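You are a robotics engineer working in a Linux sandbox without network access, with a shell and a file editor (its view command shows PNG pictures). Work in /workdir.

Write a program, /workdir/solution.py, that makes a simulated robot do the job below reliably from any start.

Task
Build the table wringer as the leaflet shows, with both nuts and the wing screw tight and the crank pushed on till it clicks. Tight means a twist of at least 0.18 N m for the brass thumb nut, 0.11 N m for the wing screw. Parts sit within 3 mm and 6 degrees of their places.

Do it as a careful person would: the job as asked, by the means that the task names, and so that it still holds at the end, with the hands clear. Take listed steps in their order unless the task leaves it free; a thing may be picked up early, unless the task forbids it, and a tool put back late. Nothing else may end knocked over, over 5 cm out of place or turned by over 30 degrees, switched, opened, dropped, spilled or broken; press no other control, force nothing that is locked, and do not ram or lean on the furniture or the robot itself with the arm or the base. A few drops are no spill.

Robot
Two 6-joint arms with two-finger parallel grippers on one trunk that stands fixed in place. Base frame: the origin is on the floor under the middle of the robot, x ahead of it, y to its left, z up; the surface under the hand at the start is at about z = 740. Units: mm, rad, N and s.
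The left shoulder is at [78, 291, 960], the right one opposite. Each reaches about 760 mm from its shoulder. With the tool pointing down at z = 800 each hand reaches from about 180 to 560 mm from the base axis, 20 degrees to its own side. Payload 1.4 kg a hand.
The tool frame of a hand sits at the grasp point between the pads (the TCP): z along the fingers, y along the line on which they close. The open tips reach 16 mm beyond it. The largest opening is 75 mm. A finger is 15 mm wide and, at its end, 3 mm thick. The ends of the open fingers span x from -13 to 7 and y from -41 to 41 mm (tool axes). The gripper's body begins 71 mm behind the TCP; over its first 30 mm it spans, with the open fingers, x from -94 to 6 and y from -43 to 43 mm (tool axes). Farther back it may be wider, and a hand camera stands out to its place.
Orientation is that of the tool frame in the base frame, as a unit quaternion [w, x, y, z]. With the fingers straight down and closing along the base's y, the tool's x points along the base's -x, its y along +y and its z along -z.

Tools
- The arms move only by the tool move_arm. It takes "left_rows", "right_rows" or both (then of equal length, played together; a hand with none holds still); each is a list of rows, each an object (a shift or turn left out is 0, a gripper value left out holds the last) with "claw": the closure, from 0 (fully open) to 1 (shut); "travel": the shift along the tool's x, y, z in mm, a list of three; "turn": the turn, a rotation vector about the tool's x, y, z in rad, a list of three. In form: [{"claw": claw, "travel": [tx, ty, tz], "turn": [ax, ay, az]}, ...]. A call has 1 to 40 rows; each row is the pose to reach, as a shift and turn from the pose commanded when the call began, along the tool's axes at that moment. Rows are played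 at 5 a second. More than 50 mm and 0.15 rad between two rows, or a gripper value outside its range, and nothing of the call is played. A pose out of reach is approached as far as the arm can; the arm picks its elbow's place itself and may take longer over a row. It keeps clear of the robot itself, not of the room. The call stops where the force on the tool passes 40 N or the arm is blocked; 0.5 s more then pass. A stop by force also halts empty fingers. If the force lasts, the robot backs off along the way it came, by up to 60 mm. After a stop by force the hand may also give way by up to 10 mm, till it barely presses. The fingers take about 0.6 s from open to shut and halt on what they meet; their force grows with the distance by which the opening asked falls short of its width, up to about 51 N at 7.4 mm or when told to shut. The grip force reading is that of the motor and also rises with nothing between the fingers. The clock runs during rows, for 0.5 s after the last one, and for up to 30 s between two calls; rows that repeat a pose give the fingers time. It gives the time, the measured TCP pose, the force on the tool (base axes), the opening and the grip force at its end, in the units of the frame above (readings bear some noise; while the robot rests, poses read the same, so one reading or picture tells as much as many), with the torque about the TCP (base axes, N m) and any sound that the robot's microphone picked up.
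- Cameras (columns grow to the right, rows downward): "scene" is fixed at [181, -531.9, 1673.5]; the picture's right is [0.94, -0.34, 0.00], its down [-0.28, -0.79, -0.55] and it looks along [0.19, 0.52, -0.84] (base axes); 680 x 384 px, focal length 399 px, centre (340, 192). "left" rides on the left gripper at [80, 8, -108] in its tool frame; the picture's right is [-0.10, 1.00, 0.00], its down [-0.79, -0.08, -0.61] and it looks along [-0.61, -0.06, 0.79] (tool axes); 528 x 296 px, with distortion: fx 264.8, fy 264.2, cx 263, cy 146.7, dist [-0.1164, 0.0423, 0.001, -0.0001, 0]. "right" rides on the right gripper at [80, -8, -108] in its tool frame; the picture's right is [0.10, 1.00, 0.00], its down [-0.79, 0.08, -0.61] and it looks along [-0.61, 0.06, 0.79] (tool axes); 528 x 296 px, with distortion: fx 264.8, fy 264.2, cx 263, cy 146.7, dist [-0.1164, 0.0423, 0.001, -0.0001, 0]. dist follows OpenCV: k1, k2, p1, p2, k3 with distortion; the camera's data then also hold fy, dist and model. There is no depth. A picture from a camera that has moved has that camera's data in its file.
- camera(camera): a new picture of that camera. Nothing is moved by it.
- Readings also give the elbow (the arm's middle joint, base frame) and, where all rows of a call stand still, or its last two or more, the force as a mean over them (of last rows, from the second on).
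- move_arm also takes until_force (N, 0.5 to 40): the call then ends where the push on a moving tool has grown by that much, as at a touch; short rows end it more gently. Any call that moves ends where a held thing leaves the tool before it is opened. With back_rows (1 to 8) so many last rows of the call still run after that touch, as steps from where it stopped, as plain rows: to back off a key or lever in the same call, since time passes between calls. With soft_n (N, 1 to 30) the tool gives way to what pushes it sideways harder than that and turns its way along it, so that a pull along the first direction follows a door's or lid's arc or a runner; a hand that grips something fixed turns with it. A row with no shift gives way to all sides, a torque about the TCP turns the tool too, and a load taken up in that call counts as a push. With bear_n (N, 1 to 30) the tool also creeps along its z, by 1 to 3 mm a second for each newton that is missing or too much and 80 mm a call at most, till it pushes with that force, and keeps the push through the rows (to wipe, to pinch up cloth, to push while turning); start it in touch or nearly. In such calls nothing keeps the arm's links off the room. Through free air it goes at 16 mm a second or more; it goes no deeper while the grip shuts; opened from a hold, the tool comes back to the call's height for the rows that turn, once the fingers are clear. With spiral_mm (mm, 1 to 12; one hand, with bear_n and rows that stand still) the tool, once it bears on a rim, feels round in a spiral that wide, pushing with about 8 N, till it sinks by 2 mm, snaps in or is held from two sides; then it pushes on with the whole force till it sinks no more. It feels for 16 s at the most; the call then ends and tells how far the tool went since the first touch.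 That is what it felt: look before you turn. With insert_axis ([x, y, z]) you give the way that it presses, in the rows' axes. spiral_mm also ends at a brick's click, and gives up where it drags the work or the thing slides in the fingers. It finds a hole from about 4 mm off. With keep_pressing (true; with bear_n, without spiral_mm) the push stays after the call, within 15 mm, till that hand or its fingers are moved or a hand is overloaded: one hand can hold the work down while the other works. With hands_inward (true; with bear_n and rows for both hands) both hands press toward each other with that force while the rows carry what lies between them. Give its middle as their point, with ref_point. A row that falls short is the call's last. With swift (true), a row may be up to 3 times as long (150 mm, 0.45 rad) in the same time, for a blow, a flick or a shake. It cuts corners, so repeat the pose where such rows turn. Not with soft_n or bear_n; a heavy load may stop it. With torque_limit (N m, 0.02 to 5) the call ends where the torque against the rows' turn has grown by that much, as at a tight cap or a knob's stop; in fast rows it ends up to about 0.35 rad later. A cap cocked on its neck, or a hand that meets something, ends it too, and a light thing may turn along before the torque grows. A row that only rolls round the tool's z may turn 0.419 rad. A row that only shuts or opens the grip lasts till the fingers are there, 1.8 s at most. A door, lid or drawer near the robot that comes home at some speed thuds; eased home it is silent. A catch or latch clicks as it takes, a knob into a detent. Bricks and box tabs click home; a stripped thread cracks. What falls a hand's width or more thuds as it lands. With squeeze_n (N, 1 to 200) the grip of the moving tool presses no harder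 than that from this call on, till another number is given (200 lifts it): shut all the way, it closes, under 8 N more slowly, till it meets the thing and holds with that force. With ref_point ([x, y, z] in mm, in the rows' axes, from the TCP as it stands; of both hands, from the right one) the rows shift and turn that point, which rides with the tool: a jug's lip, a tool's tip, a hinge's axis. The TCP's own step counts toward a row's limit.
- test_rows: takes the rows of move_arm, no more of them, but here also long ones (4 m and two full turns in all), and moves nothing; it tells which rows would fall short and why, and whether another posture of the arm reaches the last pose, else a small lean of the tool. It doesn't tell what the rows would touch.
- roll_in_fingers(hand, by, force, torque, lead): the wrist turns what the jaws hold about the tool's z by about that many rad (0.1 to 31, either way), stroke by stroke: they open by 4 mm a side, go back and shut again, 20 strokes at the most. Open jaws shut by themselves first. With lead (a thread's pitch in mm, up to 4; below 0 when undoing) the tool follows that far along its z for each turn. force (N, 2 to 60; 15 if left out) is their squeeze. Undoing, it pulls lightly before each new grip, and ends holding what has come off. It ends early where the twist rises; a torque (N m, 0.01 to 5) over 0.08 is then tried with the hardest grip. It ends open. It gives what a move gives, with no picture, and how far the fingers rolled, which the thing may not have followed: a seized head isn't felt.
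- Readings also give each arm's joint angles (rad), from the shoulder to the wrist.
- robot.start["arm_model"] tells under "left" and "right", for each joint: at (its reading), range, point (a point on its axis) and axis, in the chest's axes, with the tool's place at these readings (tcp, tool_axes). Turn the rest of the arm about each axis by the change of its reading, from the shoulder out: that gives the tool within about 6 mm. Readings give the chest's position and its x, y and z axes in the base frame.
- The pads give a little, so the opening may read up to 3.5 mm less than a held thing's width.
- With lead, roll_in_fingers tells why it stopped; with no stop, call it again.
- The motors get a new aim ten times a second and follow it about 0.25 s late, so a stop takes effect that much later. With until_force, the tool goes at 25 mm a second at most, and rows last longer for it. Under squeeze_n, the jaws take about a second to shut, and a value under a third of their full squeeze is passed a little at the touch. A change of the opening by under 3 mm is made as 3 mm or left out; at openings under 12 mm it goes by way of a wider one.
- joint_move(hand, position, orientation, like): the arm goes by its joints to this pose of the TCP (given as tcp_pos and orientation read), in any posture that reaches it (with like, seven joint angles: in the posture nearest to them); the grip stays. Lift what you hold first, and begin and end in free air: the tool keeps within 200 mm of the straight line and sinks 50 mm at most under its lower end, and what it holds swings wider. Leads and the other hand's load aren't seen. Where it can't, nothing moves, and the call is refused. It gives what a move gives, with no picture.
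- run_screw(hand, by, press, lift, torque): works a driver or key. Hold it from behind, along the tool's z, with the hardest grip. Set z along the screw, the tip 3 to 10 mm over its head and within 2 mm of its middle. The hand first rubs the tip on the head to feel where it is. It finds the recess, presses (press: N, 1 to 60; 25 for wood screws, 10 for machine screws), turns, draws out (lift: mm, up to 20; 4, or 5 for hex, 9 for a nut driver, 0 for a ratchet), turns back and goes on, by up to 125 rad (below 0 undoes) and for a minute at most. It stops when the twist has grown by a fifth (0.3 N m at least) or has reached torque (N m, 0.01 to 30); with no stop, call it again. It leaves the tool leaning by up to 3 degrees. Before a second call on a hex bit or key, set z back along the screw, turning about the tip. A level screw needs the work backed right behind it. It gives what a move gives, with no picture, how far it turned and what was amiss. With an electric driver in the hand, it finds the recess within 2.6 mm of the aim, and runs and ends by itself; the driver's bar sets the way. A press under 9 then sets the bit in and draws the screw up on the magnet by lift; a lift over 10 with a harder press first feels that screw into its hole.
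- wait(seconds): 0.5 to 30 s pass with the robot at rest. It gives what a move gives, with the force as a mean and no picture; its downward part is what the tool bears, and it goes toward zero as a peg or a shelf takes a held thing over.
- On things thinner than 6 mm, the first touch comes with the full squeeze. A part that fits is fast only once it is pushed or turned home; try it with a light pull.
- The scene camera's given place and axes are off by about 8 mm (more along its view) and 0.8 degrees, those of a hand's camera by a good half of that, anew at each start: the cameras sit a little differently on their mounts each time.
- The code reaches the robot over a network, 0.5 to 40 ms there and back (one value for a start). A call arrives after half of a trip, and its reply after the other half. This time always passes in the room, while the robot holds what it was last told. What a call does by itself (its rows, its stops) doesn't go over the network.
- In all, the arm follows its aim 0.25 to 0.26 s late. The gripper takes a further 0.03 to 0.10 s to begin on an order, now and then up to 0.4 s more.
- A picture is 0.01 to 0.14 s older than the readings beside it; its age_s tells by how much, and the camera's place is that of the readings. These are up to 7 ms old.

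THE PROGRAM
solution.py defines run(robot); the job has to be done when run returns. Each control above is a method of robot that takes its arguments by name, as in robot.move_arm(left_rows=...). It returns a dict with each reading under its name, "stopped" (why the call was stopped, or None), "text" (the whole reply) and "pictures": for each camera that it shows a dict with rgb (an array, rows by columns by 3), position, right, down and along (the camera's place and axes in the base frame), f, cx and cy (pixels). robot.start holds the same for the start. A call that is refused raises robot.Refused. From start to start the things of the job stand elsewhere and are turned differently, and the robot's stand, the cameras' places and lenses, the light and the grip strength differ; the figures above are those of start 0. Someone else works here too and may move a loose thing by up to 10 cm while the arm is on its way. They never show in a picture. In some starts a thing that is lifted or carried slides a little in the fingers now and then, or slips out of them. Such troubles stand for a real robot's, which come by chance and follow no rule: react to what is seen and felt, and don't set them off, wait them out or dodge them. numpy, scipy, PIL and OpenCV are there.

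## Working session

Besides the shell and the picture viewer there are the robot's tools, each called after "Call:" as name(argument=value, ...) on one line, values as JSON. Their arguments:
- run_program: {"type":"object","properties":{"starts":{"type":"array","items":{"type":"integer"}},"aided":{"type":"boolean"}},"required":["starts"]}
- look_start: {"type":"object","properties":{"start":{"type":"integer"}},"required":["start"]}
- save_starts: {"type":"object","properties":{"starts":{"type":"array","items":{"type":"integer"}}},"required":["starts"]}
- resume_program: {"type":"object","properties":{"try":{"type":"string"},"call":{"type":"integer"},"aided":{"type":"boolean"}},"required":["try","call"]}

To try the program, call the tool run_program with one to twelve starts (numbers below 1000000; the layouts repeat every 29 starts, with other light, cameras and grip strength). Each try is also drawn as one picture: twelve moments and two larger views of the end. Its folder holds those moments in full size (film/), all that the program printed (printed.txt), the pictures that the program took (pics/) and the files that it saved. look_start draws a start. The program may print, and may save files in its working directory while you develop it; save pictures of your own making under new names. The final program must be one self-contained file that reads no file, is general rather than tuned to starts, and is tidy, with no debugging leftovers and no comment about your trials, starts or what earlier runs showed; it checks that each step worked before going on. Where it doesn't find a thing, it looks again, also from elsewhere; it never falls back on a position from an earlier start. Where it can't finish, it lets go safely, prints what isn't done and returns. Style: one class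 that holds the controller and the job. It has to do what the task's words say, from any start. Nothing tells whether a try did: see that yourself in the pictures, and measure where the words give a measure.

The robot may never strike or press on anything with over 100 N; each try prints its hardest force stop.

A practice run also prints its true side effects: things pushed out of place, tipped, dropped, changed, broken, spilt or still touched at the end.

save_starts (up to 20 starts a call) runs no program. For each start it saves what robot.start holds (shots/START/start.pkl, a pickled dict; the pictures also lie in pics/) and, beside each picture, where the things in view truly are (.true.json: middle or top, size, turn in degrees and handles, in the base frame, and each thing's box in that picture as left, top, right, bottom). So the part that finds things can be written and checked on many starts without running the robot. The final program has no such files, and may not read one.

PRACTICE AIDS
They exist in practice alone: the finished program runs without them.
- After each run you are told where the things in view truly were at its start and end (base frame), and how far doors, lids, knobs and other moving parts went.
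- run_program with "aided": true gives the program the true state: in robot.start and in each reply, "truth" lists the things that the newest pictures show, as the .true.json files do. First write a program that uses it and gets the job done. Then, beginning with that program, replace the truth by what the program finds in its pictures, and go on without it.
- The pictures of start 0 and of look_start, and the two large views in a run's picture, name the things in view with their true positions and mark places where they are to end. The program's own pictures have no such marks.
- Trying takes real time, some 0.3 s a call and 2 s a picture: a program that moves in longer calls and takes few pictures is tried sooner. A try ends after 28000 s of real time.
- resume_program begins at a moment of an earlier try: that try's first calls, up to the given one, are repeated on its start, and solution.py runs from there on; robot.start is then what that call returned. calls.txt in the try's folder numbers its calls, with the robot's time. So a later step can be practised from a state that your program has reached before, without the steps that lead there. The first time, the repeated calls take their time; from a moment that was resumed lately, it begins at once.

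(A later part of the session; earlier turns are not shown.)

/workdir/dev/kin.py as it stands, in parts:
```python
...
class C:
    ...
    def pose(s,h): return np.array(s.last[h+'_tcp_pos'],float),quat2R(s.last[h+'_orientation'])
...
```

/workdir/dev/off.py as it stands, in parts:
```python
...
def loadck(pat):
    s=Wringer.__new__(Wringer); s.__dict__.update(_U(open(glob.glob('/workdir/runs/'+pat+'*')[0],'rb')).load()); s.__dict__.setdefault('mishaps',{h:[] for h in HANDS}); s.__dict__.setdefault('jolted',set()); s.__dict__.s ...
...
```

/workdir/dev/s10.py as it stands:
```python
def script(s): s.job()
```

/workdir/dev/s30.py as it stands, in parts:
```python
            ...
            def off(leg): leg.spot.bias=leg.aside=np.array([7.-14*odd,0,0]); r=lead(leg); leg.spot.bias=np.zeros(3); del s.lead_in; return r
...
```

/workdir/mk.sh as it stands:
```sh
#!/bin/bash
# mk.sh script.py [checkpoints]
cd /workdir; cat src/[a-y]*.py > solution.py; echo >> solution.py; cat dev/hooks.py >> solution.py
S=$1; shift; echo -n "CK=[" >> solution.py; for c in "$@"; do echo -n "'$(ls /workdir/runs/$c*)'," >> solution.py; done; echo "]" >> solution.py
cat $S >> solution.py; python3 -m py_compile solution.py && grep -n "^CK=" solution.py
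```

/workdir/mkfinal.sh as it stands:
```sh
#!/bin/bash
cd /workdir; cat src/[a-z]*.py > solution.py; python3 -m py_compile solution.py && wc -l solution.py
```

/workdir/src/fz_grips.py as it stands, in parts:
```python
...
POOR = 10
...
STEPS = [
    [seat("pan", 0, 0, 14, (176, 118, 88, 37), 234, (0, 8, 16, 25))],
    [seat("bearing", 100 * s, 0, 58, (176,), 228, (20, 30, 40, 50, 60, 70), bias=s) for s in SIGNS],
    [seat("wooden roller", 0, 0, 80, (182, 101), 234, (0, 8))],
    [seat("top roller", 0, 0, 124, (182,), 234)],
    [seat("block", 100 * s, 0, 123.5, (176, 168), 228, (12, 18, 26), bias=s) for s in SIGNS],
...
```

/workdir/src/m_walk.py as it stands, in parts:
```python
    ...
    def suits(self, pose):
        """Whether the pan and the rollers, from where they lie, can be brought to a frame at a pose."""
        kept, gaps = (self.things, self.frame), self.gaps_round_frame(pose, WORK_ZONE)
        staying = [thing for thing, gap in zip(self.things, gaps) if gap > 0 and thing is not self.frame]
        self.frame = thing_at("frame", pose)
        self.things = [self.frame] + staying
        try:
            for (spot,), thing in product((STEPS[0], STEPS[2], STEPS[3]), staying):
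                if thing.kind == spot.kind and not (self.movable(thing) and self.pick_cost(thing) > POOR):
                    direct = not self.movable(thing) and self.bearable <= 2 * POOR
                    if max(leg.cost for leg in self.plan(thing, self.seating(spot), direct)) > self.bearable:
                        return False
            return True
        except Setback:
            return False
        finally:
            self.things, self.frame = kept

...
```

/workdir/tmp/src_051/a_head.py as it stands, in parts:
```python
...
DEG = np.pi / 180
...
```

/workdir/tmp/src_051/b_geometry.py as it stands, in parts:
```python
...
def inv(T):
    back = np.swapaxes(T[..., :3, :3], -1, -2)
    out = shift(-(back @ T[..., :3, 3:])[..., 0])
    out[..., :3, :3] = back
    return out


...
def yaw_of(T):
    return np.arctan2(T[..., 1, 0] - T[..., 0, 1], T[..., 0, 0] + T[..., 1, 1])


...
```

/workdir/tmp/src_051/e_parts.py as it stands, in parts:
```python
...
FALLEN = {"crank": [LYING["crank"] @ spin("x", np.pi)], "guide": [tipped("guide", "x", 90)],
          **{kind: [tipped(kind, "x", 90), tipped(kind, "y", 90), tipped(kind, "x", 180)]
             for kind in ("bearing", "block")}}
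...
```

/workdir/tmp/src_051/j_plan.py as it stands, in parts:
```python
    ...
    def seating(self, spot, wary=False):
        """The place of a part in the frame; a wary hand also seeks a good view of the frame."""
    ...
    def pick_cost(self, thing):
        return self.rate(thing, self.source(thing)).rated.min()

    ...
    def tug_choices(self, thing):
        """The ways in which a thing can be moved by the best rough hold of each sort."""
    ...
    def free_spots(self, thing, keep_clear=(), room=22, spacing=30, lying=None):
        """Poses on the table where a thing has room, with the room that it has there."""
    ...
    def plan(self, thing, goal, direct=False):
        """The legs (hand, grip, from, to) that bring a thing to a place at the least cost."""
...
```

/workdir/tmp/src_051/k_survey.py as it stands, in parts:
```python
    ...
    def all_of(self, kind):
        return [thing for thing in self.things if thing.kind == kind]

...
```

```bash
cd /workdir && sed -n 112,143p src/e_parts.py; sed -n 55,72p src/fz_grips.py; cat > tmp/t2.py <<'E'
exec(open('/workdir/dev/off.py').read())
import sys
s=loadck('050_start290/ck0169')
rng=np.random.default_rng(int(sys.argv[1]))
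spots={sp.kind:sp for st in STEPS for sp in st}
for kind in sys.argv[2:]:
  thing=s.all_of(kind)[0]; keep=thing.pose
  for w,lying in enumerate(FALLEN[kind]):
    for rep in range(3):
        thing.pose=keep
        P,g=s.free_spots(thing,(),25,30,lying)
        P=P[(P[:,0,3]>260)&(P[:,0,3]<520)&(abs(P[:,1,3])<470)]
        thing.pose=P[rng.integers(len(P))]
        t0=time.process_time(); c=s.pick_cost(thing)
        try:
            if c>POOR: r='TUG %d'%len(list(s.tug_choices(thing)))
            else:
                legs=s.plan(thing,s.seating(spots[kind],True)); r=[(l.hand[0],round(l.cost,1)) for l in legs]
        except Setback as e: r=str(e)
        print(kind,w,thing.pose[:3,3],round(yaw_of(thing.pose@inv(lying))/DEG),round(c,1),r,round(time.process_time()-t0,1),flush=True)
  thing.pose=keep
E
export OMP_NUM_THREADS=1; (timeout 200 python3 tmp/t2.py 0 bearing > tmp/t2a.txt 2>&1 & timeout 200 python3 tmp/t2.py 1 block guide > tmp/t2b.txt 2>&1; wait); cat tmp/t2a.txt tmp/t2b.txt
```

```text
def tipped(kind, axis, degrees):
    """How a thing lies on the table when it has been turned over."""
    turn = spin(axis, degrees * DEG)
    corners = apply(turn, SHAPES[kind].corners)
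    return shift(-np.r_[corners.mean(0)[:2], corners[:, 2].min()]) @ turn


# How else a thing may lie after a fall.
FALLEN = {"crank": [LYING["crank"] @ spin("x", np.pi)], "guide": [tipped("guide", "x", 90)],
          **{kind: [tipped(kind, "x", 90), tipped(kind, "y", 90), tipped(kind, "x", 180)]
             for kind in ("bearing", "block")}}


def lying_of(thing):
    """In which of its ways a thing lies on the table."""
    ways = [LYING.get(thing.kind, np.eye(4))] + FALLEN.get(thing.kind, [])
    return min(ways, key=lambda way: abs(way[2, 2] - thing.pose[2, 2]) + abs(
        abs(way[2, 0]) - abs(thing.pose[2, 0])) * (thing.kind != "guide"))


@lru_cache(None)
def skin(kind, step=9):
    """Points spread evenly over a thing."""
    model = SHAPES[kind]
    step = min(model.radius / 3, step)
    points = np.stack(grid(*(np.linspace(a, b, int((b - a) / step) + 2)
                             for a, b in zip(model.low, model.high))), 1)
    return points[abs(distance(model, points) + step / 6) < step / 2]


    "board": grips([(x, 0, 10.5) for x in (-30, -15, 0, 15, 30)], (0,), TILTS[1:], 50, (9.5,)),
    "guide": grips([(0, 0, 15)], (0,), TILTS, 20.2, (7,)),
    "crank": two_sided(clear_of_crank(grips([(15.4, y, 0) for y in range(21, 42, 4)], (90, -90),
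                                            (-45, -38) + TILTS + (50,), 7.5, (9, 12)), 16)),
}


def righting(kind, heights, edge=0):
    """More grips, by which a small part that has toppled is turned up a quarter turn at a time."""
    tilts = np.outer(SIGNS, (38, 41, 90, 128, 131)).ravel()
    sets = [grips([(0, 0, z) for z in heights], (90,), tilts, 0, (12,))]
    if edge:
        sets.append(grips([(s * edge, 0, heights[1]) for s in SIGNS], (0,), tilts, 0, (12,)))
    return joined(GRIPS[kind], *sets)


RIGHTING = {"bearing": righting("bearing", (7, 13), 10.8), "block": righting("block", (11, 18), 10.7),
            "guide": righting("guide", (11, 17))}
bearing 0 [470.65  30.   754.  ] -90 1.9 [('r', np.float64(5.5))] 0.1
bearing 0 [379.22 455.32 754.  ] -60 0.7 [('l', np.float64(3.8)), ('r', np.float64(4.6))] 1.2
bearing 0 [ 370.   -199.35  754.  ] 0 0.7 [('r', np.float64(4.4))] 0.2
bearing 1 [319.22 294.68 752.6 ] 150 2.0 [('l', np.float64(6.5)), ('l', np.float64(4.2)), ('l', np.float64(4.6))] 3.1
bearing 1 [315.32 369.22 752.6 ] -120 1.2 [('l', np.float64(4.4)), ('l', np.float64(4.6))] 2.2
bearing 1 [270.78  -5.32 752.6 ] 30 2.0 [('l', np.float64(6.5)), ('l', np.float64(4.2)), ('l', np.float64(4.6))] 3.1
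bearing 2 [280.  240.  761.3] 150 2.0 [('r', np.float64(7.9)), ('r', np.float64(4.9))] 2.1
bearing 2 [280.  -30.  761.3] 150 2.0 [('r', np.float64(7.9)), ('r', np.float64(4.9))] 2.1
bearing 2 [280.  420.  761.3] 30 inf TUG 24 0.2
block 0 [ 363.52 -101.22  753.6 ] 150 0.6 [('l', np.float64(3.6)), ('l', np.float64(3.0))] 1.2
block 0 [381.22 -36.48 753.6 ] -120 1.6 [('r', np.float64(5.7)), ('r', np.float64(3.9))] 1.4
block 0 [417.05 -30.   753.6 ] 90 1.7 [('r', np.float64(5.8)), ('r', np.float64(3.9))] 1.4
block 1 [513.52 -18.78 752.4 ] -60 2.0 [('l', np.float64(6.5)), ('r', np.float64(4.2)), ('l', np.float64(3.0))] 2.5
block 1 [262.95 300.   752.4 ] 180 2.0 [('l', np.float64(6.5)), ('l', np.float64(4.2)), ('l', np.float64(3.0))] 1.8
block 1 [291.22 366.48 752.4 ] -150 2.0 [('l', np.float64(6.5)), ('l', np.float64(4.2)), ('l', np.float64(3.0))] 2.2
block 2 [430.   30.  765.9] 0 3.3 [('r', np.float64(7.8)), ('l', np.float64(7.0)), ('r', np.float64(4.2))] 3.5
block 2 [490.   -0.  765.9] 150 2.0 [('r', np.float64(8.0)), ('r', np.float64(4.3))] 2.0
block 2 [310.  390.  765.9] 150 3.1 [('l', np.float64(7.6)), ('l', np.float64(7.0)), ('r', np.float64(4.2))] 3.9
guide 0 [ 349.53 -204.5   750.1 ] -60 2.0 [('l', np.float64(6.2)), ('r', np.float64(3.7))] 3.8
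guide 0 [501.01 -30.   750.1 ] -90 0.6 [('r', np.float64(3.2))] 0.4
guide 0 [351.01 450.   750.1 ] -90 2.0 [('l', np.float64(6.5)), ('r', np.float64(3.7))] 3.5
```

```bash
cd /workdir && for d in runs/04[1-9]_* runs/050_*; do echo $(basename $d) $(tail -1 $d/calls.txt | awk '{print $1,$2}') "|" $(grep -h Setback $d/printed.txt | sed 's/Setback: //; s/the //g' | uniq -c | awk '{$1=$1};1' | cut -c1-42 | head -7 | tr '\n' ';') $(tail -1 $d/printed.txt | cut -c1-5); done | cut -c1-260
```

```text
041_start144 250 459.3 | 1 left hand does not get to where it was s;6 there is no room to move bearing.;1 CRASH <run_path>.there is no room to mov; CRASH
041_start149 791 1313.7 | 4 bearing is not where it was.;7 nut is out of reach.;1 CRASH <run_path>.nut is out of reach; CRASH
041_start155 1387 2271.3 | 1 bearing is not where it was.;3 block does not sit in its place.; BUILT
041_start156 1513 2733.2 | 1 spring slipped from fingers.;7 board does not get nearer to its place.;1 CRASH <run_path>.board does not get near; CRASH
041_start157 840 1434.0 | 1 left hand was stopped: stopped in row 18;1 block is not where it was.;1 beam is not where it was.;7 collar is out of reach.;1 CRASH <run_path>.collar is out of reach; CRASH
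041_start158 1235 2010.1 | BUILT
041_start159 1179 1928.4 | 1 grip on screw missed.; BUILT
041_start160 376 703.2 | 1 bearing slipped from fingers.;1 bearing is not where it was.;1 bearing does not go in.;1 left hand was stopped: stopped in row 12;1 left hand was stopped: stopped in row 10;1 frame is not where it should be.;1 bearing does not sit in
041_start161 1256 2057.9 | 1 bearing is not where it was.;1 collar can't be made out in fingers.; BUILT
042_start173 146 338.9 | 1 no camera can be brought to where it is ; Setba
042_start178 136 279.7 | 1 no camera can be brought to where it is ;1 CRASH <run_path>.not found: bearing; CRASH
042_start182 70 124.5 | 1 beam slipped from fingers.;6 not found: beam.;1 CRASH <run_path>.not found: beam; CRASH
042_start185 169 330.9 |
042_start186 44 55.8 | 7 not found: collar.;1 CRASH <run_path>.not found: collar; CRASH
042_start188 123 240.8 |
043_start202 1301 2278.7 | 1 screw does not get tight.;1 guide is not where it was.; BUILT
043_start203 1315 2253.0 | 1 bearing slipped from fingers.;1 spring slipped from fingers.; BUILT
043_start207 1285 2203.6 | BUILT
043_start214 791 1380.3 | 1 pan slipped from fingers.;7 collar is not where it was.;1 CRASH <run_path>.collar is not where it ; CRASH
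043_start215 1652 2814.7 | 1 board does not get nearer to its place.;1 wooden roller has slid in fingers.;2 beam is not where it was.;1 board does not get nearer to its place.;1 board is not where it was.; BUILT
043_start222 1623 2935.4 | 2 beam does not get nearer to its place.;1 beam is not where it was.;1 beam does not get nearer to its place.;1 collar can't be made out in fingers.;1 board slipped from fingers.;1 right hand was stopped: stopped in row 3;1 board is 
043_start223 1337 2220.4 | 1 board slipped from fingers.;2 board is not where it was.;1 board is out of reach.;1 right hand finds no clear way.;1 crank does not click home.; BUILT
043_start225 965 1729.2 | 1 right hand was stopped: stopped in row 5;1 right hand does not get to where it was ;1 collar can't be made out in fingers.;2 nut does not get tight.;1 nut does not sit in its place.;1 nut is not where it was.;1 not found: nut.; CRAS
043_start226 282 563.2 | 1 pan can't be made out in fingers.;1 pan slipped from fingers.;1 pan can't be made out in fingers.;1 left hand was stopped: stopped in row 19;1 frame is not where it should be.;1 pan slipped from fingers.;1 pan does not sit in its pla
044_start232 153 322.6 | 1 spring is not where it was.; Setba
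044_start239 135 297.1 |
044_start244 462 1050.5 | 1 right hand was stopped: stopped in row 1;4 right hand was stopped: stopped in row 4;1 nut slipped in fingers.;2 right hand was stopped: stopped in row 4; Setba
044_start251 196 389.3 |
044_start254 221 504.2 |
044_start257 205 429.5 | 1 bearing slipped in fingers.; Setba
045_start261 1237 2138.3 | 1 crank does not click home.; BUILT
045_start264 1456 2593.0 | 7 block does not sit in its place.;1 grip on block missed.;1 block is not where it was.;1 spring slipped in fingers.;1 spring does not go in.;1 spring slipped in fingers.;4 spring does not go in.; CRASH
045_start268 1226 2218.3 | 1 beam is not where it was.;1 board slipped in fingers.;1 crank does not click home.; BUILT
045_start272 1235 2221.2 | BUILT
045_start273 1981 4234.0 | 1 board is not where it was.;1 guide does not sit in its place.;5 not found: guide.;1 guide is not where it was.;3 not found: guide.;1 CRASH <run_path>.not found: guide; CRASH
045_start280 1338 2309.2 | 1 collar can't be made out in fingers.;1 nut is not where it was.;1 crank does not click home.; BUILT
045_start283 1223 2204.6 | 1 bearing slipped in fingers.;1 block does not sit in its place.;1 crank is not where it was.; BUILT
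045_start284 1277 2253.2 | 1 block does not sit in its place.;1 screw does not go in.;1 crank has slid in fingers.; BUILT
045_start286 1343 2422.4 | 1 pan is not where it was.;1 not found: pan.;1 block is not where it was.; BUILT
046_start273 133 232.0 |
047_start273 134 235.5 |
048_start264 528 880.1 | 1 spring slipped in fingers.; BUILT
049_start273 1414 2439.3 | 1 CRASH <run_path>.right hand was stopped:; CRASH
050_start290 1202 2070.4 | BUILT
050_start291 1245 2154.5 | 1 bearing is not where it was.; BUILT
050_start292 546 1409.1 | 1 bearing is not where it was.;1 bearing slipped in fingers.;8 not found: bearing.;1 CRASH <run_path>.not found: bearing; CRASH
050_start293 1200 2250.9 | 1 spring slipped in fingers.;1 beam slipped in fingers.;2 pan has slid in fingers.;1 screw is not where it was.;1 right hand finds no clear way.;2 board slipped in fingers.;7 there is no place to put down board.; CRASH
050_start294 1254 2234.2 | BUILT
050_start295 1224 2117.7 | 1 bearing slipped in fingers.;1 beam is not where it was.; BUILT
050_start296 1085 2029.7 | 1 spring slipped in fingers.;1 block is not where it was.;2 spring slipped in fingers.;1 board slipped in fingers.;9 there is no place to put down board.;1 CRASH <run_path>.there is no place to pu; CRASH
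050_start297 1552 3260.7 | 1 spring is not where it was.;1 beam slipped in fingers.;1 board slipped in fingers.;9 not found: board.;1 CRASH <run_path>.not found: board; CRASH
050_start298 1294 2264.3 | 1 pan slipped in fingers.;1 nut slipped in fingers.; BUILT
050_start299 1440 2495.2 | 5 crank does not click home.; BUILT
```

```bash
cd /workdir && ./mk.sh dev/s10.py && ./mkfinal.sh && python3 -m pyflakes solution.py 2>&1 | head; ./mk.sh dev/s10.py; rm -rf tmp/src_052; cp -r src tmp/src_052; df -h /workdir | tail -1; pgrep -af python | head
```

```text
3292:CK=[]
3154 solution.py
python3.13: No module named pyflakes
3292:CK=[]
/dev/vda        252G   19G   64G  23% /
```

Call:
run_program(starts=[300,301,302,303,304,305,306,307,308,309,310,311])

```text
start 300: the program ran to its end; ended at 2127 s after 1208 calls; force stops 1, the hardest at 50 N; side effects: none; picture: runs/052_start300/film.png
truly, at the start (base frame, mm): wringer frame middle [435.0, 138.0, 849.0], turned -89.0 degrees; drip pan middle [260.0, 482.0, 750.0], turned -70.0 degrees; bronze bearing middle [630.0, 473.0, 751.0], turned 144.0 degrees; pressure block middle [277.0, 14.0, 753.0], turned 36.0 degrees; bronze bearing middle [402.0, 307.0, 751.0], turned -4.0 degrees; pressure block middle [413.0, -329.0, 753.0], turned -54.0 degrees; wooden roller middle [412.0, 487.0, 770.0], turned -6.0 degrees; top roller middle [495.0, 489.0, 770.0], turned 174.0 degrees; leaf spring middle [331.0, 48.0, 750.0], turned -90.0 degrees; top beam middle [221.0, 203.0, 750.0], turned 83.0 degrees; steel collar middle [238.0, -47.0, 746.0], turned 111.0 degrees; feed board middle [561.0, 121.0, 746.0], turned -94.0 degrees; cloth guide middle [362.0, -151.0, 751.0], turned -53.0 degrees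; steel collar middle [416.0, -235.0, 746.0], turned -180.0 degrees; feed board middle [474.0, -116.0, 746.0], turned -110.0 degrees; cloth guide middle [553.0, -302.0, 751.0], turned 59.0 degrees
truly, at the end (base frame, mm): wringer frame middle [410.0, 193.0, 849.0], turned -145.0 degrees; drip pan middle [407.0, 190.0, 764.0], turned -145.0 degrees; pressure block middle [326.0, 132.0, 876.0], turned 35.0 degrees; bronze bearing middle [325.0, 131.0, 809.0], turned -145.0 degrees; pressure block middle [488.0, 248.0, 876.0], turned 35.0 degrees; wooden roller middle [400.0, 184.0, 820.0], turned 125.0 degrees; top roller middle [408.0, 191.0, 864.0], turned -54.0 degrees; leaf spring middle [407.0, 190.0, 895.0], turned -145.0 degrees; top beam middle [406.0, 189.0, 926.0], turned -145.0 degrees; steel collar middle [498.0, 234.0, 938.0], turned -140.0 degrees; feed board middle [372.0, 236.0, 834.0], turned -145.0 degrees; cloth guide middle [324.0, 202.0, 851.0], turned -29.0 degrees; steel collar middle [316.0, 145.0, 938.0], turned -100.0 degrees; cloth guide middle [422.0, 272.0, 851.0], turned 84.0 degrees; brass thumb nut middle [498.0, 234.0, 952.0], turned -177.0 degrees; brass thumb nut middle [315.0, 145.0, 952.0], turned -134.0 degrees
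Setback: the bearing is not where it was.
BUILT

start 301: the program ran to its end; ended at 2161 s after 1222 calls; force stops 0; side effects: none; picture: runs/052_start301/film.png
truly, at the start (base frame, mm): wringer frame middle [574.0, 25.0, 849.0], turned 84.0 degrees; drip pan middle [376.0, 358.0, 750.0], turned -86.0 degrees; bronze bearing middle [457.0, 90.0, 751.0], turned -34.0 degrees; pressure block middle [455.0, -94.0, 753.0], turned -88.0 degrees; bronze bearing middle [349.0, 209.0, 751.0], turned 53.0 degrees; pressure block middle [347.0, -486.0, 753.0], turned 83.0 degrees; wooden roller middle [526.0, 330.0, 770.0], turned 27.0 degrees; top roller middle [594.0, 376.0, 770.0], turned -153.0 degrees; leaf spring middle [370.0, 16.0, 750.0], turned -89.0 degrees; top beam middle [294.0, -62.0, 750.0], turned -95.0 degrees; steel collar middle [248.0, -226.0, 746.0], turned -166.0 degrees; feed board middle [470.0, -265.0, 746.0], turned -88.0 degrees; cloth guide middle [369.0, -156.0, 751.0], turned -173.0 degrees; steel collar middle [424.0, -147.0, 746.0], turned -66.0 degrees; feed board middle [718.0, -423.0, 746.0], turned -83.0 degrees; cloth guide middle [631.0, -159.0, 751.0], turned 38.0 degrees
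truly, at the end (base frame, mm): wringer frame middle [362.0, 32.0, 849.0], turned 42.0 degrees; drip pan middle [364.0, 35.0, 764.0], turned -137.0 degrees; pressure block middle [291.0, -32.0, 876.0], turned 43.0 degrees; wooden roller middle [373.0, 41.0, 820.0], turned 133.0 degrees; top roller middle [366.0, 37.0, 864.0], turned 132.0 degrees; leaf spring middle [365.0, 35.0, 895.0], turned -138.0 degrees; top beam middle [366.0, 37.0, 926.0], turned -138.0 degrees; feed board middle [326.0, 78.0, 834.0], turned -138.0 degrees; cloth guide middle [450.0, 33.0, 851.0], turned -160.0 degrees; feed board middle [405.0, -7.0, 834.0], turned 42.0 degrees; cloth guide middle [361.0, -47.0, 851.0], turned -174.0 degrees; brass thumb nut middle [451.0, 91.0, 952.0], turned -65.0 degrees; brass thumb nut middle [281.0, -19.0, 952.0], turned -69.0 degrees; wing screw middle [366.0, 37.0, 937.0], turned 58.0 degrees; crank middle [480.0, 138.0, 790.0], turned -48.0 degrees; screw stand middle [405.0, -375.0, 759.0], turned -90.0 degrees
Setback: the bearing slipped in the fingers.
BUILT

start 302: the program ran to its end; ended at 786 s after 246 calls; force stops 0; side effects: none; picture: runs/052_start302/film.png
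truly, at the start (base frame, mm): wringer frame middle [573.0, -86.0, 849.0], turned -97.0 degrees; drip pan middle [402.0, 400.0, 750.0], turned 106.0 degrees; bronze bearing middle [436.0, 250.0, 751.0], turned 74.0 degrees; pressure block middle [384.0, -258.0, 753.0], turned 84.0 degrees; bronze bearing middle [369.0, 243.0, 751.0], turned -60.0 degrees; pressure block middle [406.0, -175.0, 753.0], turned -41.0 degrees; wooden roller middle [561.0, 220.0, 770.0], turned -18.0 degrees; top roller middle [642.0, 204.0, 770.0], turned 162.0 degrees; leaf spring middle [464.0, -76.0, 750.0], turned -88.0 degrees; top beam middle [391.0, -14.0, 750.0], turned -89.0 degrees; steel collar middle [450.0, 87.0, 746.0], turned 13.0 degrees; feed board middle [570.0, -315.0, 746.0], turned -88.0 degrees; cloth guide middle [677.0, -257.0, 751.0], turned -67.0 degrees; steel collar middle [715.0, -137.0, 746.0], turned -166.0 degrees; feed board middle [713.0, -418.0, 746.0], turned 25.0 degrees; cloth guide middle [632.0, -585.0, 751.0], turned 154.0 degrees
truly, at the end (base frame, mm): wringer frame middle [573.0, -86.0, 849.0], turned -97.0 degrees; drip pan middle [402.0, 400.0, 750.0], turned 106.0 degrees; bronze bearing middle [436.0, 250.0, 751.0], turned 74.0 degrees; pressure block middle [384.0, -258.0, 753.0], turned 84.0 degrees; bronze bearing middle [369.0, 243.0, 751.0], turned -60.0 degrees; pressure block middle [433.0, -135.0, 753.0], turned -36.0 degrees; wooden roller middle [561.0, 220.0, 770.0], turned -18.0 degrees; top roller middle [642.0, 204.0, 770.0], turned 162.0 degrees; leaf spring middle [450.0, -82.0, 746.0], turned -88.0 degrees; top beam middle [391.0, -14.0, 750.0], turned -89.0 degrees; steel collar middle [450.0, 87.0, 746.0], turned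 13.0 degrees; feed board middle [570.0, -315.0, 746.0], turned -88.0 degrees; cloth guide middle [677.0, -257.0, 751.0], turned -67.0 degrees; steel collar middle [715.0, -137.0, 746.0], turned -166.0 degrees; feed board middle [713.0, -418.0, 746.0], turned 25.0 degrees; brass thumb nut middle [472.0, -314.0, 748.0], turned -12.0 degrees
Setback: the spring slipped in the fingers.
Setback: the grip on the spring missed.
Setback: the spring is not where it was.
Setback: the spring is not where it was.
Setback: the grip on the spring missed.
Setback: the grip on the spring missed.
Setback: the spring is not where it was.
CRASH AttributeError: 'NoneType' object has no attribute 'model'

start 303: the program ran to its end; ended at 2061 s after 1196 calls; force stops 0; side effects: none; picture: runs/052_start303/film.png
truly, at the start (base frame, mm): wringer frame middle [617.0, 158.0, 849.0], turned 76.0 degrees; drip pan middle [403.0, 494.0, 750.0], turned -88.0 degrees; bronze bearing middle [453.0, 338.0, 751.0], turned -101.0 degrees; pressure block middle [456.0, 189.0, 753.0], turned -55.0 degrees; bronze bearing middle [300.0, 413.0, 751.0], turned 57.0 degrees; pressure block middle [292.0, -58.0, 753.0], turned -121.0 degrees; wooden roller middle [535.0, 457.0, 770.0], turned -5.0 degrees; top roller middle [618.0, 460.0, 770.0], turned 175.0 degrees; leaf spring middle [381.0, 97.0, 750.0], turned -91.0 degrees; top beam middle [316.0, 146.0, 750.0], turned -86.0 degrees; steel collar middle [299.0, -141.0, 746.0], turned -134.0 degrees; feed board middle [394.0, -348.0, 746.0], turned -178.0 degrees; cloth guide middle [465.0, -52.0, 751.0], turned -2.0 degrees; steel collar middle [683.0, -69.0, 746.0], turned -104.0 degrees; feed board middle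 [612.0, -147.0, 746.0], turned -99.0 degrees; cloth guide middle [435.0, 95.0, 751.0], turned -16.0 degrees
truly, at the end (base frame, mm): wringer frame middle [392.0, 198.0, 849.0], turned -136.0 degrees; drip pan middle [387.0, 194.0, 764.0], turned -136.0 degrees; wooden roller middle [382.0, 189.0, 820.0], turned 134.0 degrees; top roller middle [389.0, 196.0, 864.0], turned -46.0 degrees; top beam middle [387.0, 194.0, 926.0], turned -136.0 degrees; feed board middle [428.0, 152.0, 834.0], turned -136.0 degrees; cloth guide middle [305.0, 194.0, 851.0], turned 14.0 degrees; steel collar middle [472.0, 253.0, 938.0], turned 145.0 degrees; feed board middle [348.0, 235.0, 834.0], turned 44.0 degrees; cloth guide middle [391.0, 277.0, 851.0], turned 13.0 degrees; brass thumb nut middle [471.0, 252.0, 952.0], turned 113.0 degrees; brass thumb nut middle [305.0, 137.0, 952.0], turned -158.0 degrees; wing screw middle [387.0, 194.0, 937.0], turned 15.0 degrees; crank middle [283.0, 84.0, 790.0], turned -46.0 degrees; screw stand middle [455.0, -225.0, 759.0], turned -90.0 degrees
Setback: the block is not where it was.
BUILT

start 304: the program ran to its end; ended at 2171 s after 1228 calls; force stops 0; side effects: none; picture: runs/052_start304/film.png
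truly, at the start (base frame, mm): wringer frame middle [464.0, 67.0, 849.0], turned -90.0 degrees; drip pan middle [371.0, 363.0, 750.0], turned -88.0 degrees; bronze bearing middle [600.0, 62.0, 751.0], turned -122.0 degrees; pressure block middle [650.0, -177.0, 753.0], turned 168.0 degrees; bronze bearing middle [592.0, 236.0, 751.0], turned 112.0 degrees; pressure block middle [500.0, -322.0, 753.0], turned 167.0 degrees; wooden roller middle [475.0, 389.0, 770.0], turned 3.0 degrees; top roller middle [557.0, 402.0, 770.0], turned -177.0 degrees; leaf spring middle [343.0, -48.0, 750.0], turned 93.0 degrees; top beam middle [285.0, 124.0, 750.0], turned 90.0 degrees; steel collar middle [306.0, -222.0, 746.0], turned -74.0 degrees; feed board middle [466.0, -170.0, 746.0], turned -96.0 degrees; cloth guide middle [709.0, -266.0, 751.0], turned 124.0 degrees; steel collar middle [367.0, -385.0, 746.0], turned -67.0 degrees; feed board middle [548.0, -201.0, 746.0], turned -92.0 degrees; cloth guide middle [603.0, -362.0, 751.0], turned 6.0 degrees
truly, at the end (base frame, mm): wringer frame middle [341.0, 58.0, 849.0], turned -127.0 degrees; drip pan middle [338.0, 54.0, 764.0], turned -128.0 degrees; wooden roller middle [332.0, 48.0, 820.0], turned -37.0 degrees; top beam middle [337.0, 53.0, 926.0], turned 53.0 degrees; feed board middle [384.0, 19.0, 834.0], turned -127.0 degrees; cloth guide middle [328.0, 136.0, 851.0], turned 24.0 degrees; feed board middle [292.0, 89.0, 834.0], turned -127.0 degrees; cloth guide middle [255.0, 41.0, 851.0], turned -107.0 degrees; brass thumb nut middle [264.0, -16.0, 952.0], turned 75.0 degrees; brass thumb nut middle [412.0, 123.0, 952.0], turned -134.0 degrees; wing screw middle [337.0, 53.0, 937.0], turned -172.0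 degrees; crank middle [245.0, -68.0, 790.0], turned -37.0 degrees; screw stand middle [406.0, -325.0, 759.0], turned -90.0 degrees; roller rest middle [516.0, 400.0, 747.0], turned -87.0 degrees
Setback: the beam slipped in the fingers.
Setback: the pan has slid in the fingers.
BUILT

start 305: the program ran to its end; ended at 2200 s after 1250 calls; force stops 0; side effects: none; picture: runs/052_start305/film.png
truly, at the start (base frame, mm): wringer frame middle [516.0, 183.0, 849.0], turned -22.0 degrees; drip pan middle [352.0, 534.0, 750.0], turned 91.0 degrees; bronze bearing middle [250.0, 474.0, 751.0], turned 149.0 degrees; pressure block middle [575.0, -267.0, 753.0], turned 112.0 degrees; bronze bearing middle [361.0, 350.0, 751.0], turned -103.0 degrees; pressure block middle [514.0, -8.0, 753.0], turned 10.0 degrees; wooden roller middle [535.0, 462.0, 770.0], turned 23.0 degrees; top roller middle [606.0, 503.0, 770.0], turned -157.0 degrees; leaf spring middle [354.0, 174.0, 750.0], turned -90.0 degrees; top beam middle [261.0, 270.0, 750.0], turned 106.0 degrees; steel collar middle [575.0, -210.0, 746.0], turned 132.0 degrees; feed board middle [486.0, -149.0, 746.0], turned -89.0 degrees; cloth guide middle [296.0, -313.0, 751.0], turned 43.0 degrees; steel collar middle [302.0, -34.0, 746.0], turned -95.0 degrees; feed board middle [675.0, -119.0, 746.0], turned 151.0 degrees; cloth guide middle [432.0, -328.0, 751.0], turned -42.0 degrees
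truly, at the end (base frame, mm): wringer frame middle [408.0, 161.0, 849.0], turned 35.0 degrees; drip pan middle [410.0, 164.0, 764.0], turned 34.0 degrees; pressure block middle [330.0, 107.0, 876.0], turned 35.0 degrees; leaf spring middle [412.0, 165.0, 895.0], turned 35.0 degrees; top beam middle [412.0, 164.0, 926.0], turned 34.0 degrees; steel collar middle [321.0, 121.0, 938.0], turned 36.0 degrees; feed board middle [378.0, 211.0, 834.0], turned -145.0 degrees; cloth guide middle [395.0, 83.0, 851.0], turned -24.0 degrees; feed board middle [445.0, 117.0, 834.0], turned -146.0 degrees; cloth guide middle [494.0, 151.0, 851.0], turned 176.0 degrees; brass thumb nut middle [320.0, 121.0, 952.0], turned 69.0 degrees; brass thumb nut middle [503.0, 208.0, 952.0], turned 50.0 degrees; wing screw middle [412.0, 164.0, 937.0], turned 8.0 degrees; roller rest middle [569.0, 487.0, 747.0], turned -67.0 degrees; screw stand middle [405.0, -225.0, 759.0], turned -90.0 degrees
Setback: the pan slipped in the fingers.
BUILT

start 306: the program ran to its end; ended at 2072 s after 1173 calls; force stops 0; side effects: none; picture: runs/052_start306/film.png
truly, at the start (base frame, mm): wringer frame middle [538.0, 175.0, 849.0], turned 103.0 degrees; drip pan middle [366.0, 527.0, 750.0], turned -84.0 degrees; bronze bearing middle [390.0, 387.0, 751.0], turned 16.0 degrees; pressure block middle [257.0, -52.0, 753.0], turned 118.0 degrees; bronze bearing middle [250.0, 470.0, 751.0], turned 117.0 degrees; pressure block middle [502.0, -337.0, 753.0], turned 172.0 degrees; wooden roller middle [503.0, 469.0, 770.0], turned 3.0 degrees; top roller middle [584.0, 482.0, 770.0], turned -177.0 degrees; leaf spring middle [374.0, 178.0, 750.0], turned -90.0 degrees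; top beam middle [269.0, 130.0, 750.0], turned -88.0 degrees; steel collar middle [321.0, -38.0, 746.0], turned 132.0 degrees; feed board middle [409.0, -65.0, 746.0], turned -89.0 degrees; cloth guide middle [562.0, -257.0, 751.0], turned -152.0 degrees; steel collar middle [567.0, -168.0, 746.0], turned 167.0 degrees; feed board middle [495.0, -125.0, 746.0], turned 78.0 degrees; cloth guide middle [613.0, -303.0, 751.0], turned -146.0 degrees
truly, at the end (base frame, mm): wringer frame middle [390.0, 232.0, 849.0], turned -136.0 degrees; drip pan middle [384.0, 228.0, 764.0], turned -136.0 degrees; wooden roller middle [381.0, 222.0, 820.0], turned -46.0 degrees; top roller middle [388.0, 229.0, 864.0], turned -46.0 degrees; top beam middle [387.0, 229.0, 926.0], turned 44.0 degrees; steel collar middle [304.0, 171.0, 938.0], turned -155.0 degrees; cloth guide middle [303.0, 229.0, 851.0], turned -20.0 degrees; steel collar middle [470.0, 287.0, 938.0], turned 76.0 degrees; feed board middle [347.0, 270.0, 834.0], turned 44.0 degrees; cloth guide middle [390.0, 312.0, 851.0], turned -7.0 degrees; brass thumb nut middle [303.0, 171.0, 952.0], turned 62.0 degrees; brass thumb nut middle [470.0, 286.0, 952.0], turned -77.0 degrees; wing screw middle [387.0, 229.0, 937.0], turned 14.0 degrees; crank middle [279.0, 120.0, 790.0], turned -46.0 degrees; screw stand middle [405.0, -225.0, 759.0], turned -90.0 degrees; roller rest middle [543.0, 480.0, 747.0], turned -87.0 degrees
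BUILT

start 307: the simulator could not run this start; take another

start 308: the program ran to its end; ended at 2096 s after 1194 calls; force stops 0; side effects: none; picture: runs/052_start308/film.png
truly, at the start (base frame, mm): wringer frame middle [473.0, 93.0, 849.0], turned 146.0 degrees; drip pan middle [348.0, 336.0, 750.0], turned -90.0 degrees; bronze bearing middle [238.0, 324.0, 751.0], turned -9.0 degrees; pressure block middle [517.0, -178.0, 753.0], turned 99.0 degrees; bronze bearing middle [232.0, 168.0, 751.0], turned -87.0 degrees; pressure block middle [209.0, -265.0, 753.0], turned 129.0 degrees; wooden roller middle [474.0, 363.0, 770.0], turned -5.0 degrees; top roller middle [557.0, 365.0, 770.0], turned 175.0 degrees; leaf spring middle [305.0, 50.0, 750.0], turned -90.0 degrees; top beam middle [250.0, 2.0, 750.0], turned -88.0 degrees; steel collar middle [238.0, -172.0, 746.0], turned 4.0 degrees; feed board middle [389.0, -170.0, 746.0], turned 45.0 degrees; cloth guide middle [307.0, -388.0, 751.0], turned 126.0 degrees; steel collar middle [280.0, -190.0, 746.0], turned 67.0 degrees; feed board middle [627.0, -279.0, 746.0], turned -44.0 degrees; cloth guide middle [494.0, -77.0, 751.0], turned 94.0 degrees
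truly, at the end (base frame, mm): wringer frame middle [378.0, 71.0, 849.0], turned -137.0 degrees; drip pan middle [375.0, 66.0, 764.0], turned -137.0 degrees; pressure block middle [302.0, -1.0, 877.0], turned -137.0 degrees; wooden roller middle [368.0, 62.0, 820.0], turned -47.0 degrees; top roller middle [377.0, 68.0, 864.0], turned 133.0 degrees; leaf spring middle [374.0, 68.0, 895.0], turned -137.0 degrees; top beam middle [376.0, 67.0, 926.0], turned -137.0 degrees; cloth guide middle [291.0, 68.0, 851.0], turned -84.0 degrees; feed board middle [334.0, 109.0, 834.0], turned 43.0 degrees; cloth guide middle [379.0, 150.0, 851.0], turned -28.0 degrees; crank middle [263.0, -37.0, 790.0], turned 133.0 degrees; screw stand middle [355.0, -325.0, 759.0], turned -90.0 degrees; roller rest middle [516.0, 369.0, 747.0], turned -95.0 degrees
Setback: the screw does not go in.
BUILT

start 309: the program ran to its end; ended at 2365 s after 1256 calls; force stops 0; side effects: none; picture: runs/052_start309/film.png
truly, at the start (base frame, mm): wringer frame middle [506.0, 104.0, 849.0], turned 111.0 degrees; drip pan middle [254.0, 553.0, 750.0], turned -87.0 degrees; bronze bearing middle [284.0, 425.0, 751.0], turned 161.0 degrees; pressure block middle [216.0, -140.0, 753.0], turned 101.0 degrees; bronze bearing middle [563.0, 291.0, 751.0], turned -121.0 degrees; pressure block middle [341.0, -42.0, 753.0], turned 112.0 degrees; wooden roller middle [437.0, 460.0, 770.0], turned -19.0 degrees; top roller middle [518.0, 442.0, 770.0], turned 161.0 degrees; leaf spring middle [278.0, 120.0, 750.0], turned -96.0 degrees; top beam middle [196.0, 113.0, 750.0], turned -90.0 degrees; steel collar middle [274.0, -118.0, 746.0], turned 50.0 degrees; feed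 board middle [428.0, -130.0, 746.0], turned -88.0 degrees; cloth guide middle [326.0, 143.0, 751.0], turned -94.0 degrees; steel collar middle [322.0, -158.0, 746.0], turned 141.0 degrees; feed board middle [563.0, -343.0, 746.0], turned 84.0 degrees; cloth guide middle [473.0, -339.0, 751.0], turned 109.0 degrees
truly, at the end (base frame, mm): wringer frame middle [412.0, 76.0, 849.0], turned 67.0 degrees; drip pan middle [414.0, 82.0, 764.0], turned 67.0 degrees; pressure block middle [451.0, 173.0, 876.0], turned -113.0 degrees; wooden roller middle [417.0, 89.0, 820.0], turned 157.0 degrees; top roller middle [412.0, 79.0, 864.0], turned 157.0 degrees; leaf spring middle [413.0, 81.0, 895.0], turned -113.0 degrees; top beam middle [413.0, 81.0, 926.0], turned 68.0 degrees; steel collar middle [467.0, 168.0, 938.0], turned 133.0 degrees; feed board middle [360.0, 104.0, 834.0], turned -113.0 degrees; cloth guide middle [490.0, 115.0, 851.0], turned 2.0 degrees; feed board middle [467.0, 58.0, 834.0], turned 67.0 degrees; brass thumb nut middle [467.0, 167.0, 952.0], turned -20.0 degrees; brass thumb nut middle [360.0, -5.0, 952.0], turned 175.0 degrees; wing screw middle [413.0, 81.0, 937.0], turned 107.0 degrees; crank middle [473.0, 222.0, 790.0], turned 159.0 degrees; roller rest middle [479.0, 455.0, 747.0], turned -109.0 degrees
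Setback: the collar can't be made out in the fingers.
BUILT

start 310: the program did not end by itself; ended at 396 s after 199 calls; force stops 0; side effects: mg pan is still touched; picture: runs/052_start310/film.png
truly, at the start (base frame, mm): wringer frame middle [542.0, -82.0, 849.0], turned 85.0 degrees; drip pan middle [338.0, 365.0, 750.0], turned -31.0 degrees; bronze bearing middle [415.0, 153.0, 751.0], turned 62.0 degrees; pressure block middle [237.0, -210.0, 753.0], turned -172.0 degrees; bronze bearing middle [585.0, 102.0, 751.0], turned 31.0 degrees; pressure block middle [402.0, -286.0, 753.0], turned -115.0 degrees; wooden roller middle [491.0, 284.0, 770.0], turned 0.0 degrees; top roller middle [573.0, 293.0, 770.0], turned 179.0 degrees; leaf spring middle [425.0, 1.0, 750.0], turned -96.0 degrees; top beam middle [320.0, -6.0, 750.0], turned -102.0 degrees; steel collar middle [548.0, -362.0, 746.0], turned 93.0 degrees; feed board middle [480.0, -308.0, 746.0], turned -83.0 degrees; cloth guide middle [475.0, -420.0, 751.0], turned -130.0 degrees; steel collar middle [374.0, -159.0, 746.0], turned -151.0 degrees; feed board middle [687.0, -358.0, 746.0], turned 31.0 degrees; cloth guide middle [401.0, -521.0, 751.0], turned 26.0 degrees
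truly, at the end (base frame, mm): wringer frame middle [352.0, -88.0, 849.0], turned 51.0 degrees; drip pan middle [514.0, -174.0, 793.0], turned 32.0 degrees; bronze bearing middle [415.0, 153.0, 751.0], turned 62.0 degrees; pressure block middle [237.0, -210.0, 753.0], turned -172.0 degrees; bronze bearing middle [585.0, 102.0, 751.0], turned 31.0 degrees; pressure block middle [402.0, -286.0, 753.0], turned -115.0 degrees; wooden roller middle [491.0, 284.0, 770.0], turned 0.0 degrees; top roller middle [573.0, 293.0, 770.0], turned 179.0 degrees; leaf spring middle [245.0, 120.0, 750.0], turned -89.0 degrees; top beam middle [362.0, 480.0, 750.0], turned -30.0 degrees; steel collar middle [548.0, -362.0, 746.0], turned 93.0 degrees; feed board middle [525.0, -297.0, 746.0], turned -148.0 degrees; cloth guide middle [475.0, -420.0, 751.0], turned -130.0 degrees; steel collar middle [376.0, -362.0, 746.0], turned -148.0 degrees; feed board middle [687.0, -358.0, 746.0], turned 31.0 degrees; cloth guide middle [401.0, -521.0, 751.0], turned 26.0 degrees

start 311: the program ran to its end; ended at 2021 s after 1202 calls; force stops 0; side effects: none; picture: runs/052_start311/film.png
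truly, at the start (base frame, mm): wringer frame middle [419.0, 57.0, 849.0], turned -91.0 degrees; drip pan middle [268.0, 479.0, 750.0], turned -177.0 degrees; bronze bearing middle [446.0, 225.0, 751.0], turned -62.0 degrees; pressure block middle [318.0, -142.0, 753.0], turned -71.0 degrees; bronze bearing middle [587.0, 146.0, 751.0], turned -21.0 degrees; pressure block middle [235.0, -387.0, 753.0], turned -5.0 degrees; wooden roller middle [421.0, 444.0, 770.0], turned -3.0 degrees; top roller middle [503.0, 449.0, 770.0], turned 177.0 degrees; leaf spring middle [294.0, 130.0, 750.0], turned -90.0 degrees; top beam middle [234.0, 245.0, 750.0], turned -95.0 degrees; steel collar middle [421.0, -321.0, 746.0], turned -27.0 degrees; feed board middle [420.0, -165.0, 746.0], turned -88.0 degrees; cloth guide middle [506.0, -299.0, 751.0], turned -73.0 degrees; steel collar middle [188.0, -5.0, 746.0], turned 85.0 degrees; feed board middle [547.0, -410.0, 746.0], turned -127.0 degrees; cloth guide middle [575.0, 2.0, 751.0], turned -126.0 degrees
truly, at the end (base frame, mm): wringer frame middle [347.0, 40.0, 849.0], turned -122.0 degrees; drip pan middle [345.0, 35.0, 764.0], turned -122.0 degrees; top roller middle [346.0, 37.0, 864.0], turned -32.0 degrees; leaf spring middle [344.0, 37.0, 895.0], turned -122.0 degrees; top beam middle [345.0, 35.0, 926.0], turned -122.0 degrees; steel collar middle [279.0, -41.0, 938.0], turned -92.0 degrees; feed board middle [295.0, 66.0, 834.0], turned -122.0 degrees; screw stand middle [355.0, -275.0, 759.0], turned -90.0 degrees; roller rest middle [462.0, 451.0, 747.0], turned -93.0 degrees
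Setback: the bearing slipped in the fingers.
Setback: the bearing slipped in the fingers.
BUILT
```

```bash
cd /workdir; free -m; tail -5 runs/052_start310/log.txt | cut -c1-200; tail -3 runs/052_start310/calls.txt; cat runs/052_start310/printed.txt; ls -la --time-style=full-iso runs/052_start310 | head -20; grep -h "CK " runs/052_start310/log.txt; for d in runs/052_*; do echo $d $(grep -h "CK " $d/log.txt | awk '{print $NF}' | sort -n | tail -1) $(grep -h "CK " $d/log.txt | tail -1 | awk '{print $(NF-2)}') $(stat -c %y $d/log.txt | cut -c12-19); done; dmesg 2>/dev/null | tail -5; cat /sys/fs/cgroup/memory.events 2>/dev/null
```

```text
               total        used        free      shared  buff/cache   available
Mem:            3984         387        2784          13        1071        3597
Swap:              0           0           0
191 380s   meas 191 pan share 0.56 n 518 sur 9 BAD [-3.2 -5.6 -5. ] [ 0.2  0.4 -1.3]
191 380s   meas 191 pan share 0.90 n 533 sur 1  [0.6 1.6 0.5] [-0.  -0.1 -0.7]
194 385s   appr calls 3 miss [1.6 6.1 1.6] F [5.2, 10.3, -0.7]
195 386s   shut 2.4 [5.9, 10.8, 0.2]
197 389s   load 197 pan share 0.71 n 383 w 2.4 [-2.   0.4 -0.4] [-1.3 -0.1  0.1]
197 388.6 s camera
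198 396.4 s move_arm
199 396.4 s camera
total 22128
drwxr-xr-x   5 agent agent    4096 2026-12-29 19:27:41.726737463 +0000 .
drwxr-xr-x 162 agent agent    4096 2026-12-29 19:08:10.698688071 +0000 ..
-rw-r--r--   1 agent agent    3891 1970-01-01 00:00:00.000000000 +0000 calls.txt
-rw-r--r--   1 agent agent 4192442 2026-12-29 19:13:44.205392273 +0000 ck0044_survey.pkl
-rw-r--r--   1 agent agent 4200498 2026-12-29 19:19:43.734302378 +0000 ck0130_swing.pkl
-rw-r--r--   1 agent agent 4200491 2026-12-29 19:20:56.828328449 +0000 ck0143_swing.pkl
-rw-r--r--   1 agent agent 4201699 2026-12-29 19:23:02.705252813 +0000 ck0173_placed.pkl
-rw-r--r--   1 agent agent 4201695 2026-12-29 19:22:48.111161055 +0000 ck0173_swing.pkl
drwxr-xr-x   2 agent agent    4096 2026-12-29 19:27:40.330737404 +0000 film
-rw-r--r--   1 agent agent 1437477 1970-01-01 00:00:00.000000000 +0000 film.png
-rw-r--r--   1 agent agent    8673 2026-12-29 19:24:37.374729687 +0000 log.txt
drwxr-xr-x   2 agent agent    4096 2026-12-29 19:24:55.946490360 +0000 ov
drwxr-xr-x   2 agent agent    4096 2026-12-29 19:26:59.554735684 +0000 pics
-rw-r--r--   1 agent agent       0 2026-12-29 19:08:10.997060074 +0000 printed.txt
-rw-r--r--   1 agent agent  176559 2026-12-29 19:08:10.694160488 +0000 solution.py
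44 55s CK survey cpu 40 rss 362
130 230s CK swing cpu 77 rss 398
143 267s CK swing cpu 85 rss 398
173 330s CK swing cpu 95 rss 398
173 330s CK placed cpu 104 rss 398
runs/052_start300 413 200 20:39:51
runs/052_start301 394 194 20:41:02
runs/052_start302 398 451 19:39:10
runs/052_start303 413 259 20:39:13
runs/052_start304 419 213 20:37:45
runs/052_start305 393 178 20:40:15
runs/052_start306 420 167 20:40:24
runs/052_start307 425 2896 20:17:17
runs/052_start308 361 167 20:45:19
runs/052_start309 361 187 20:50:58
runs/052_start310 398 104 19:24:37
runs/052_start311 417 172 20:35:04
```

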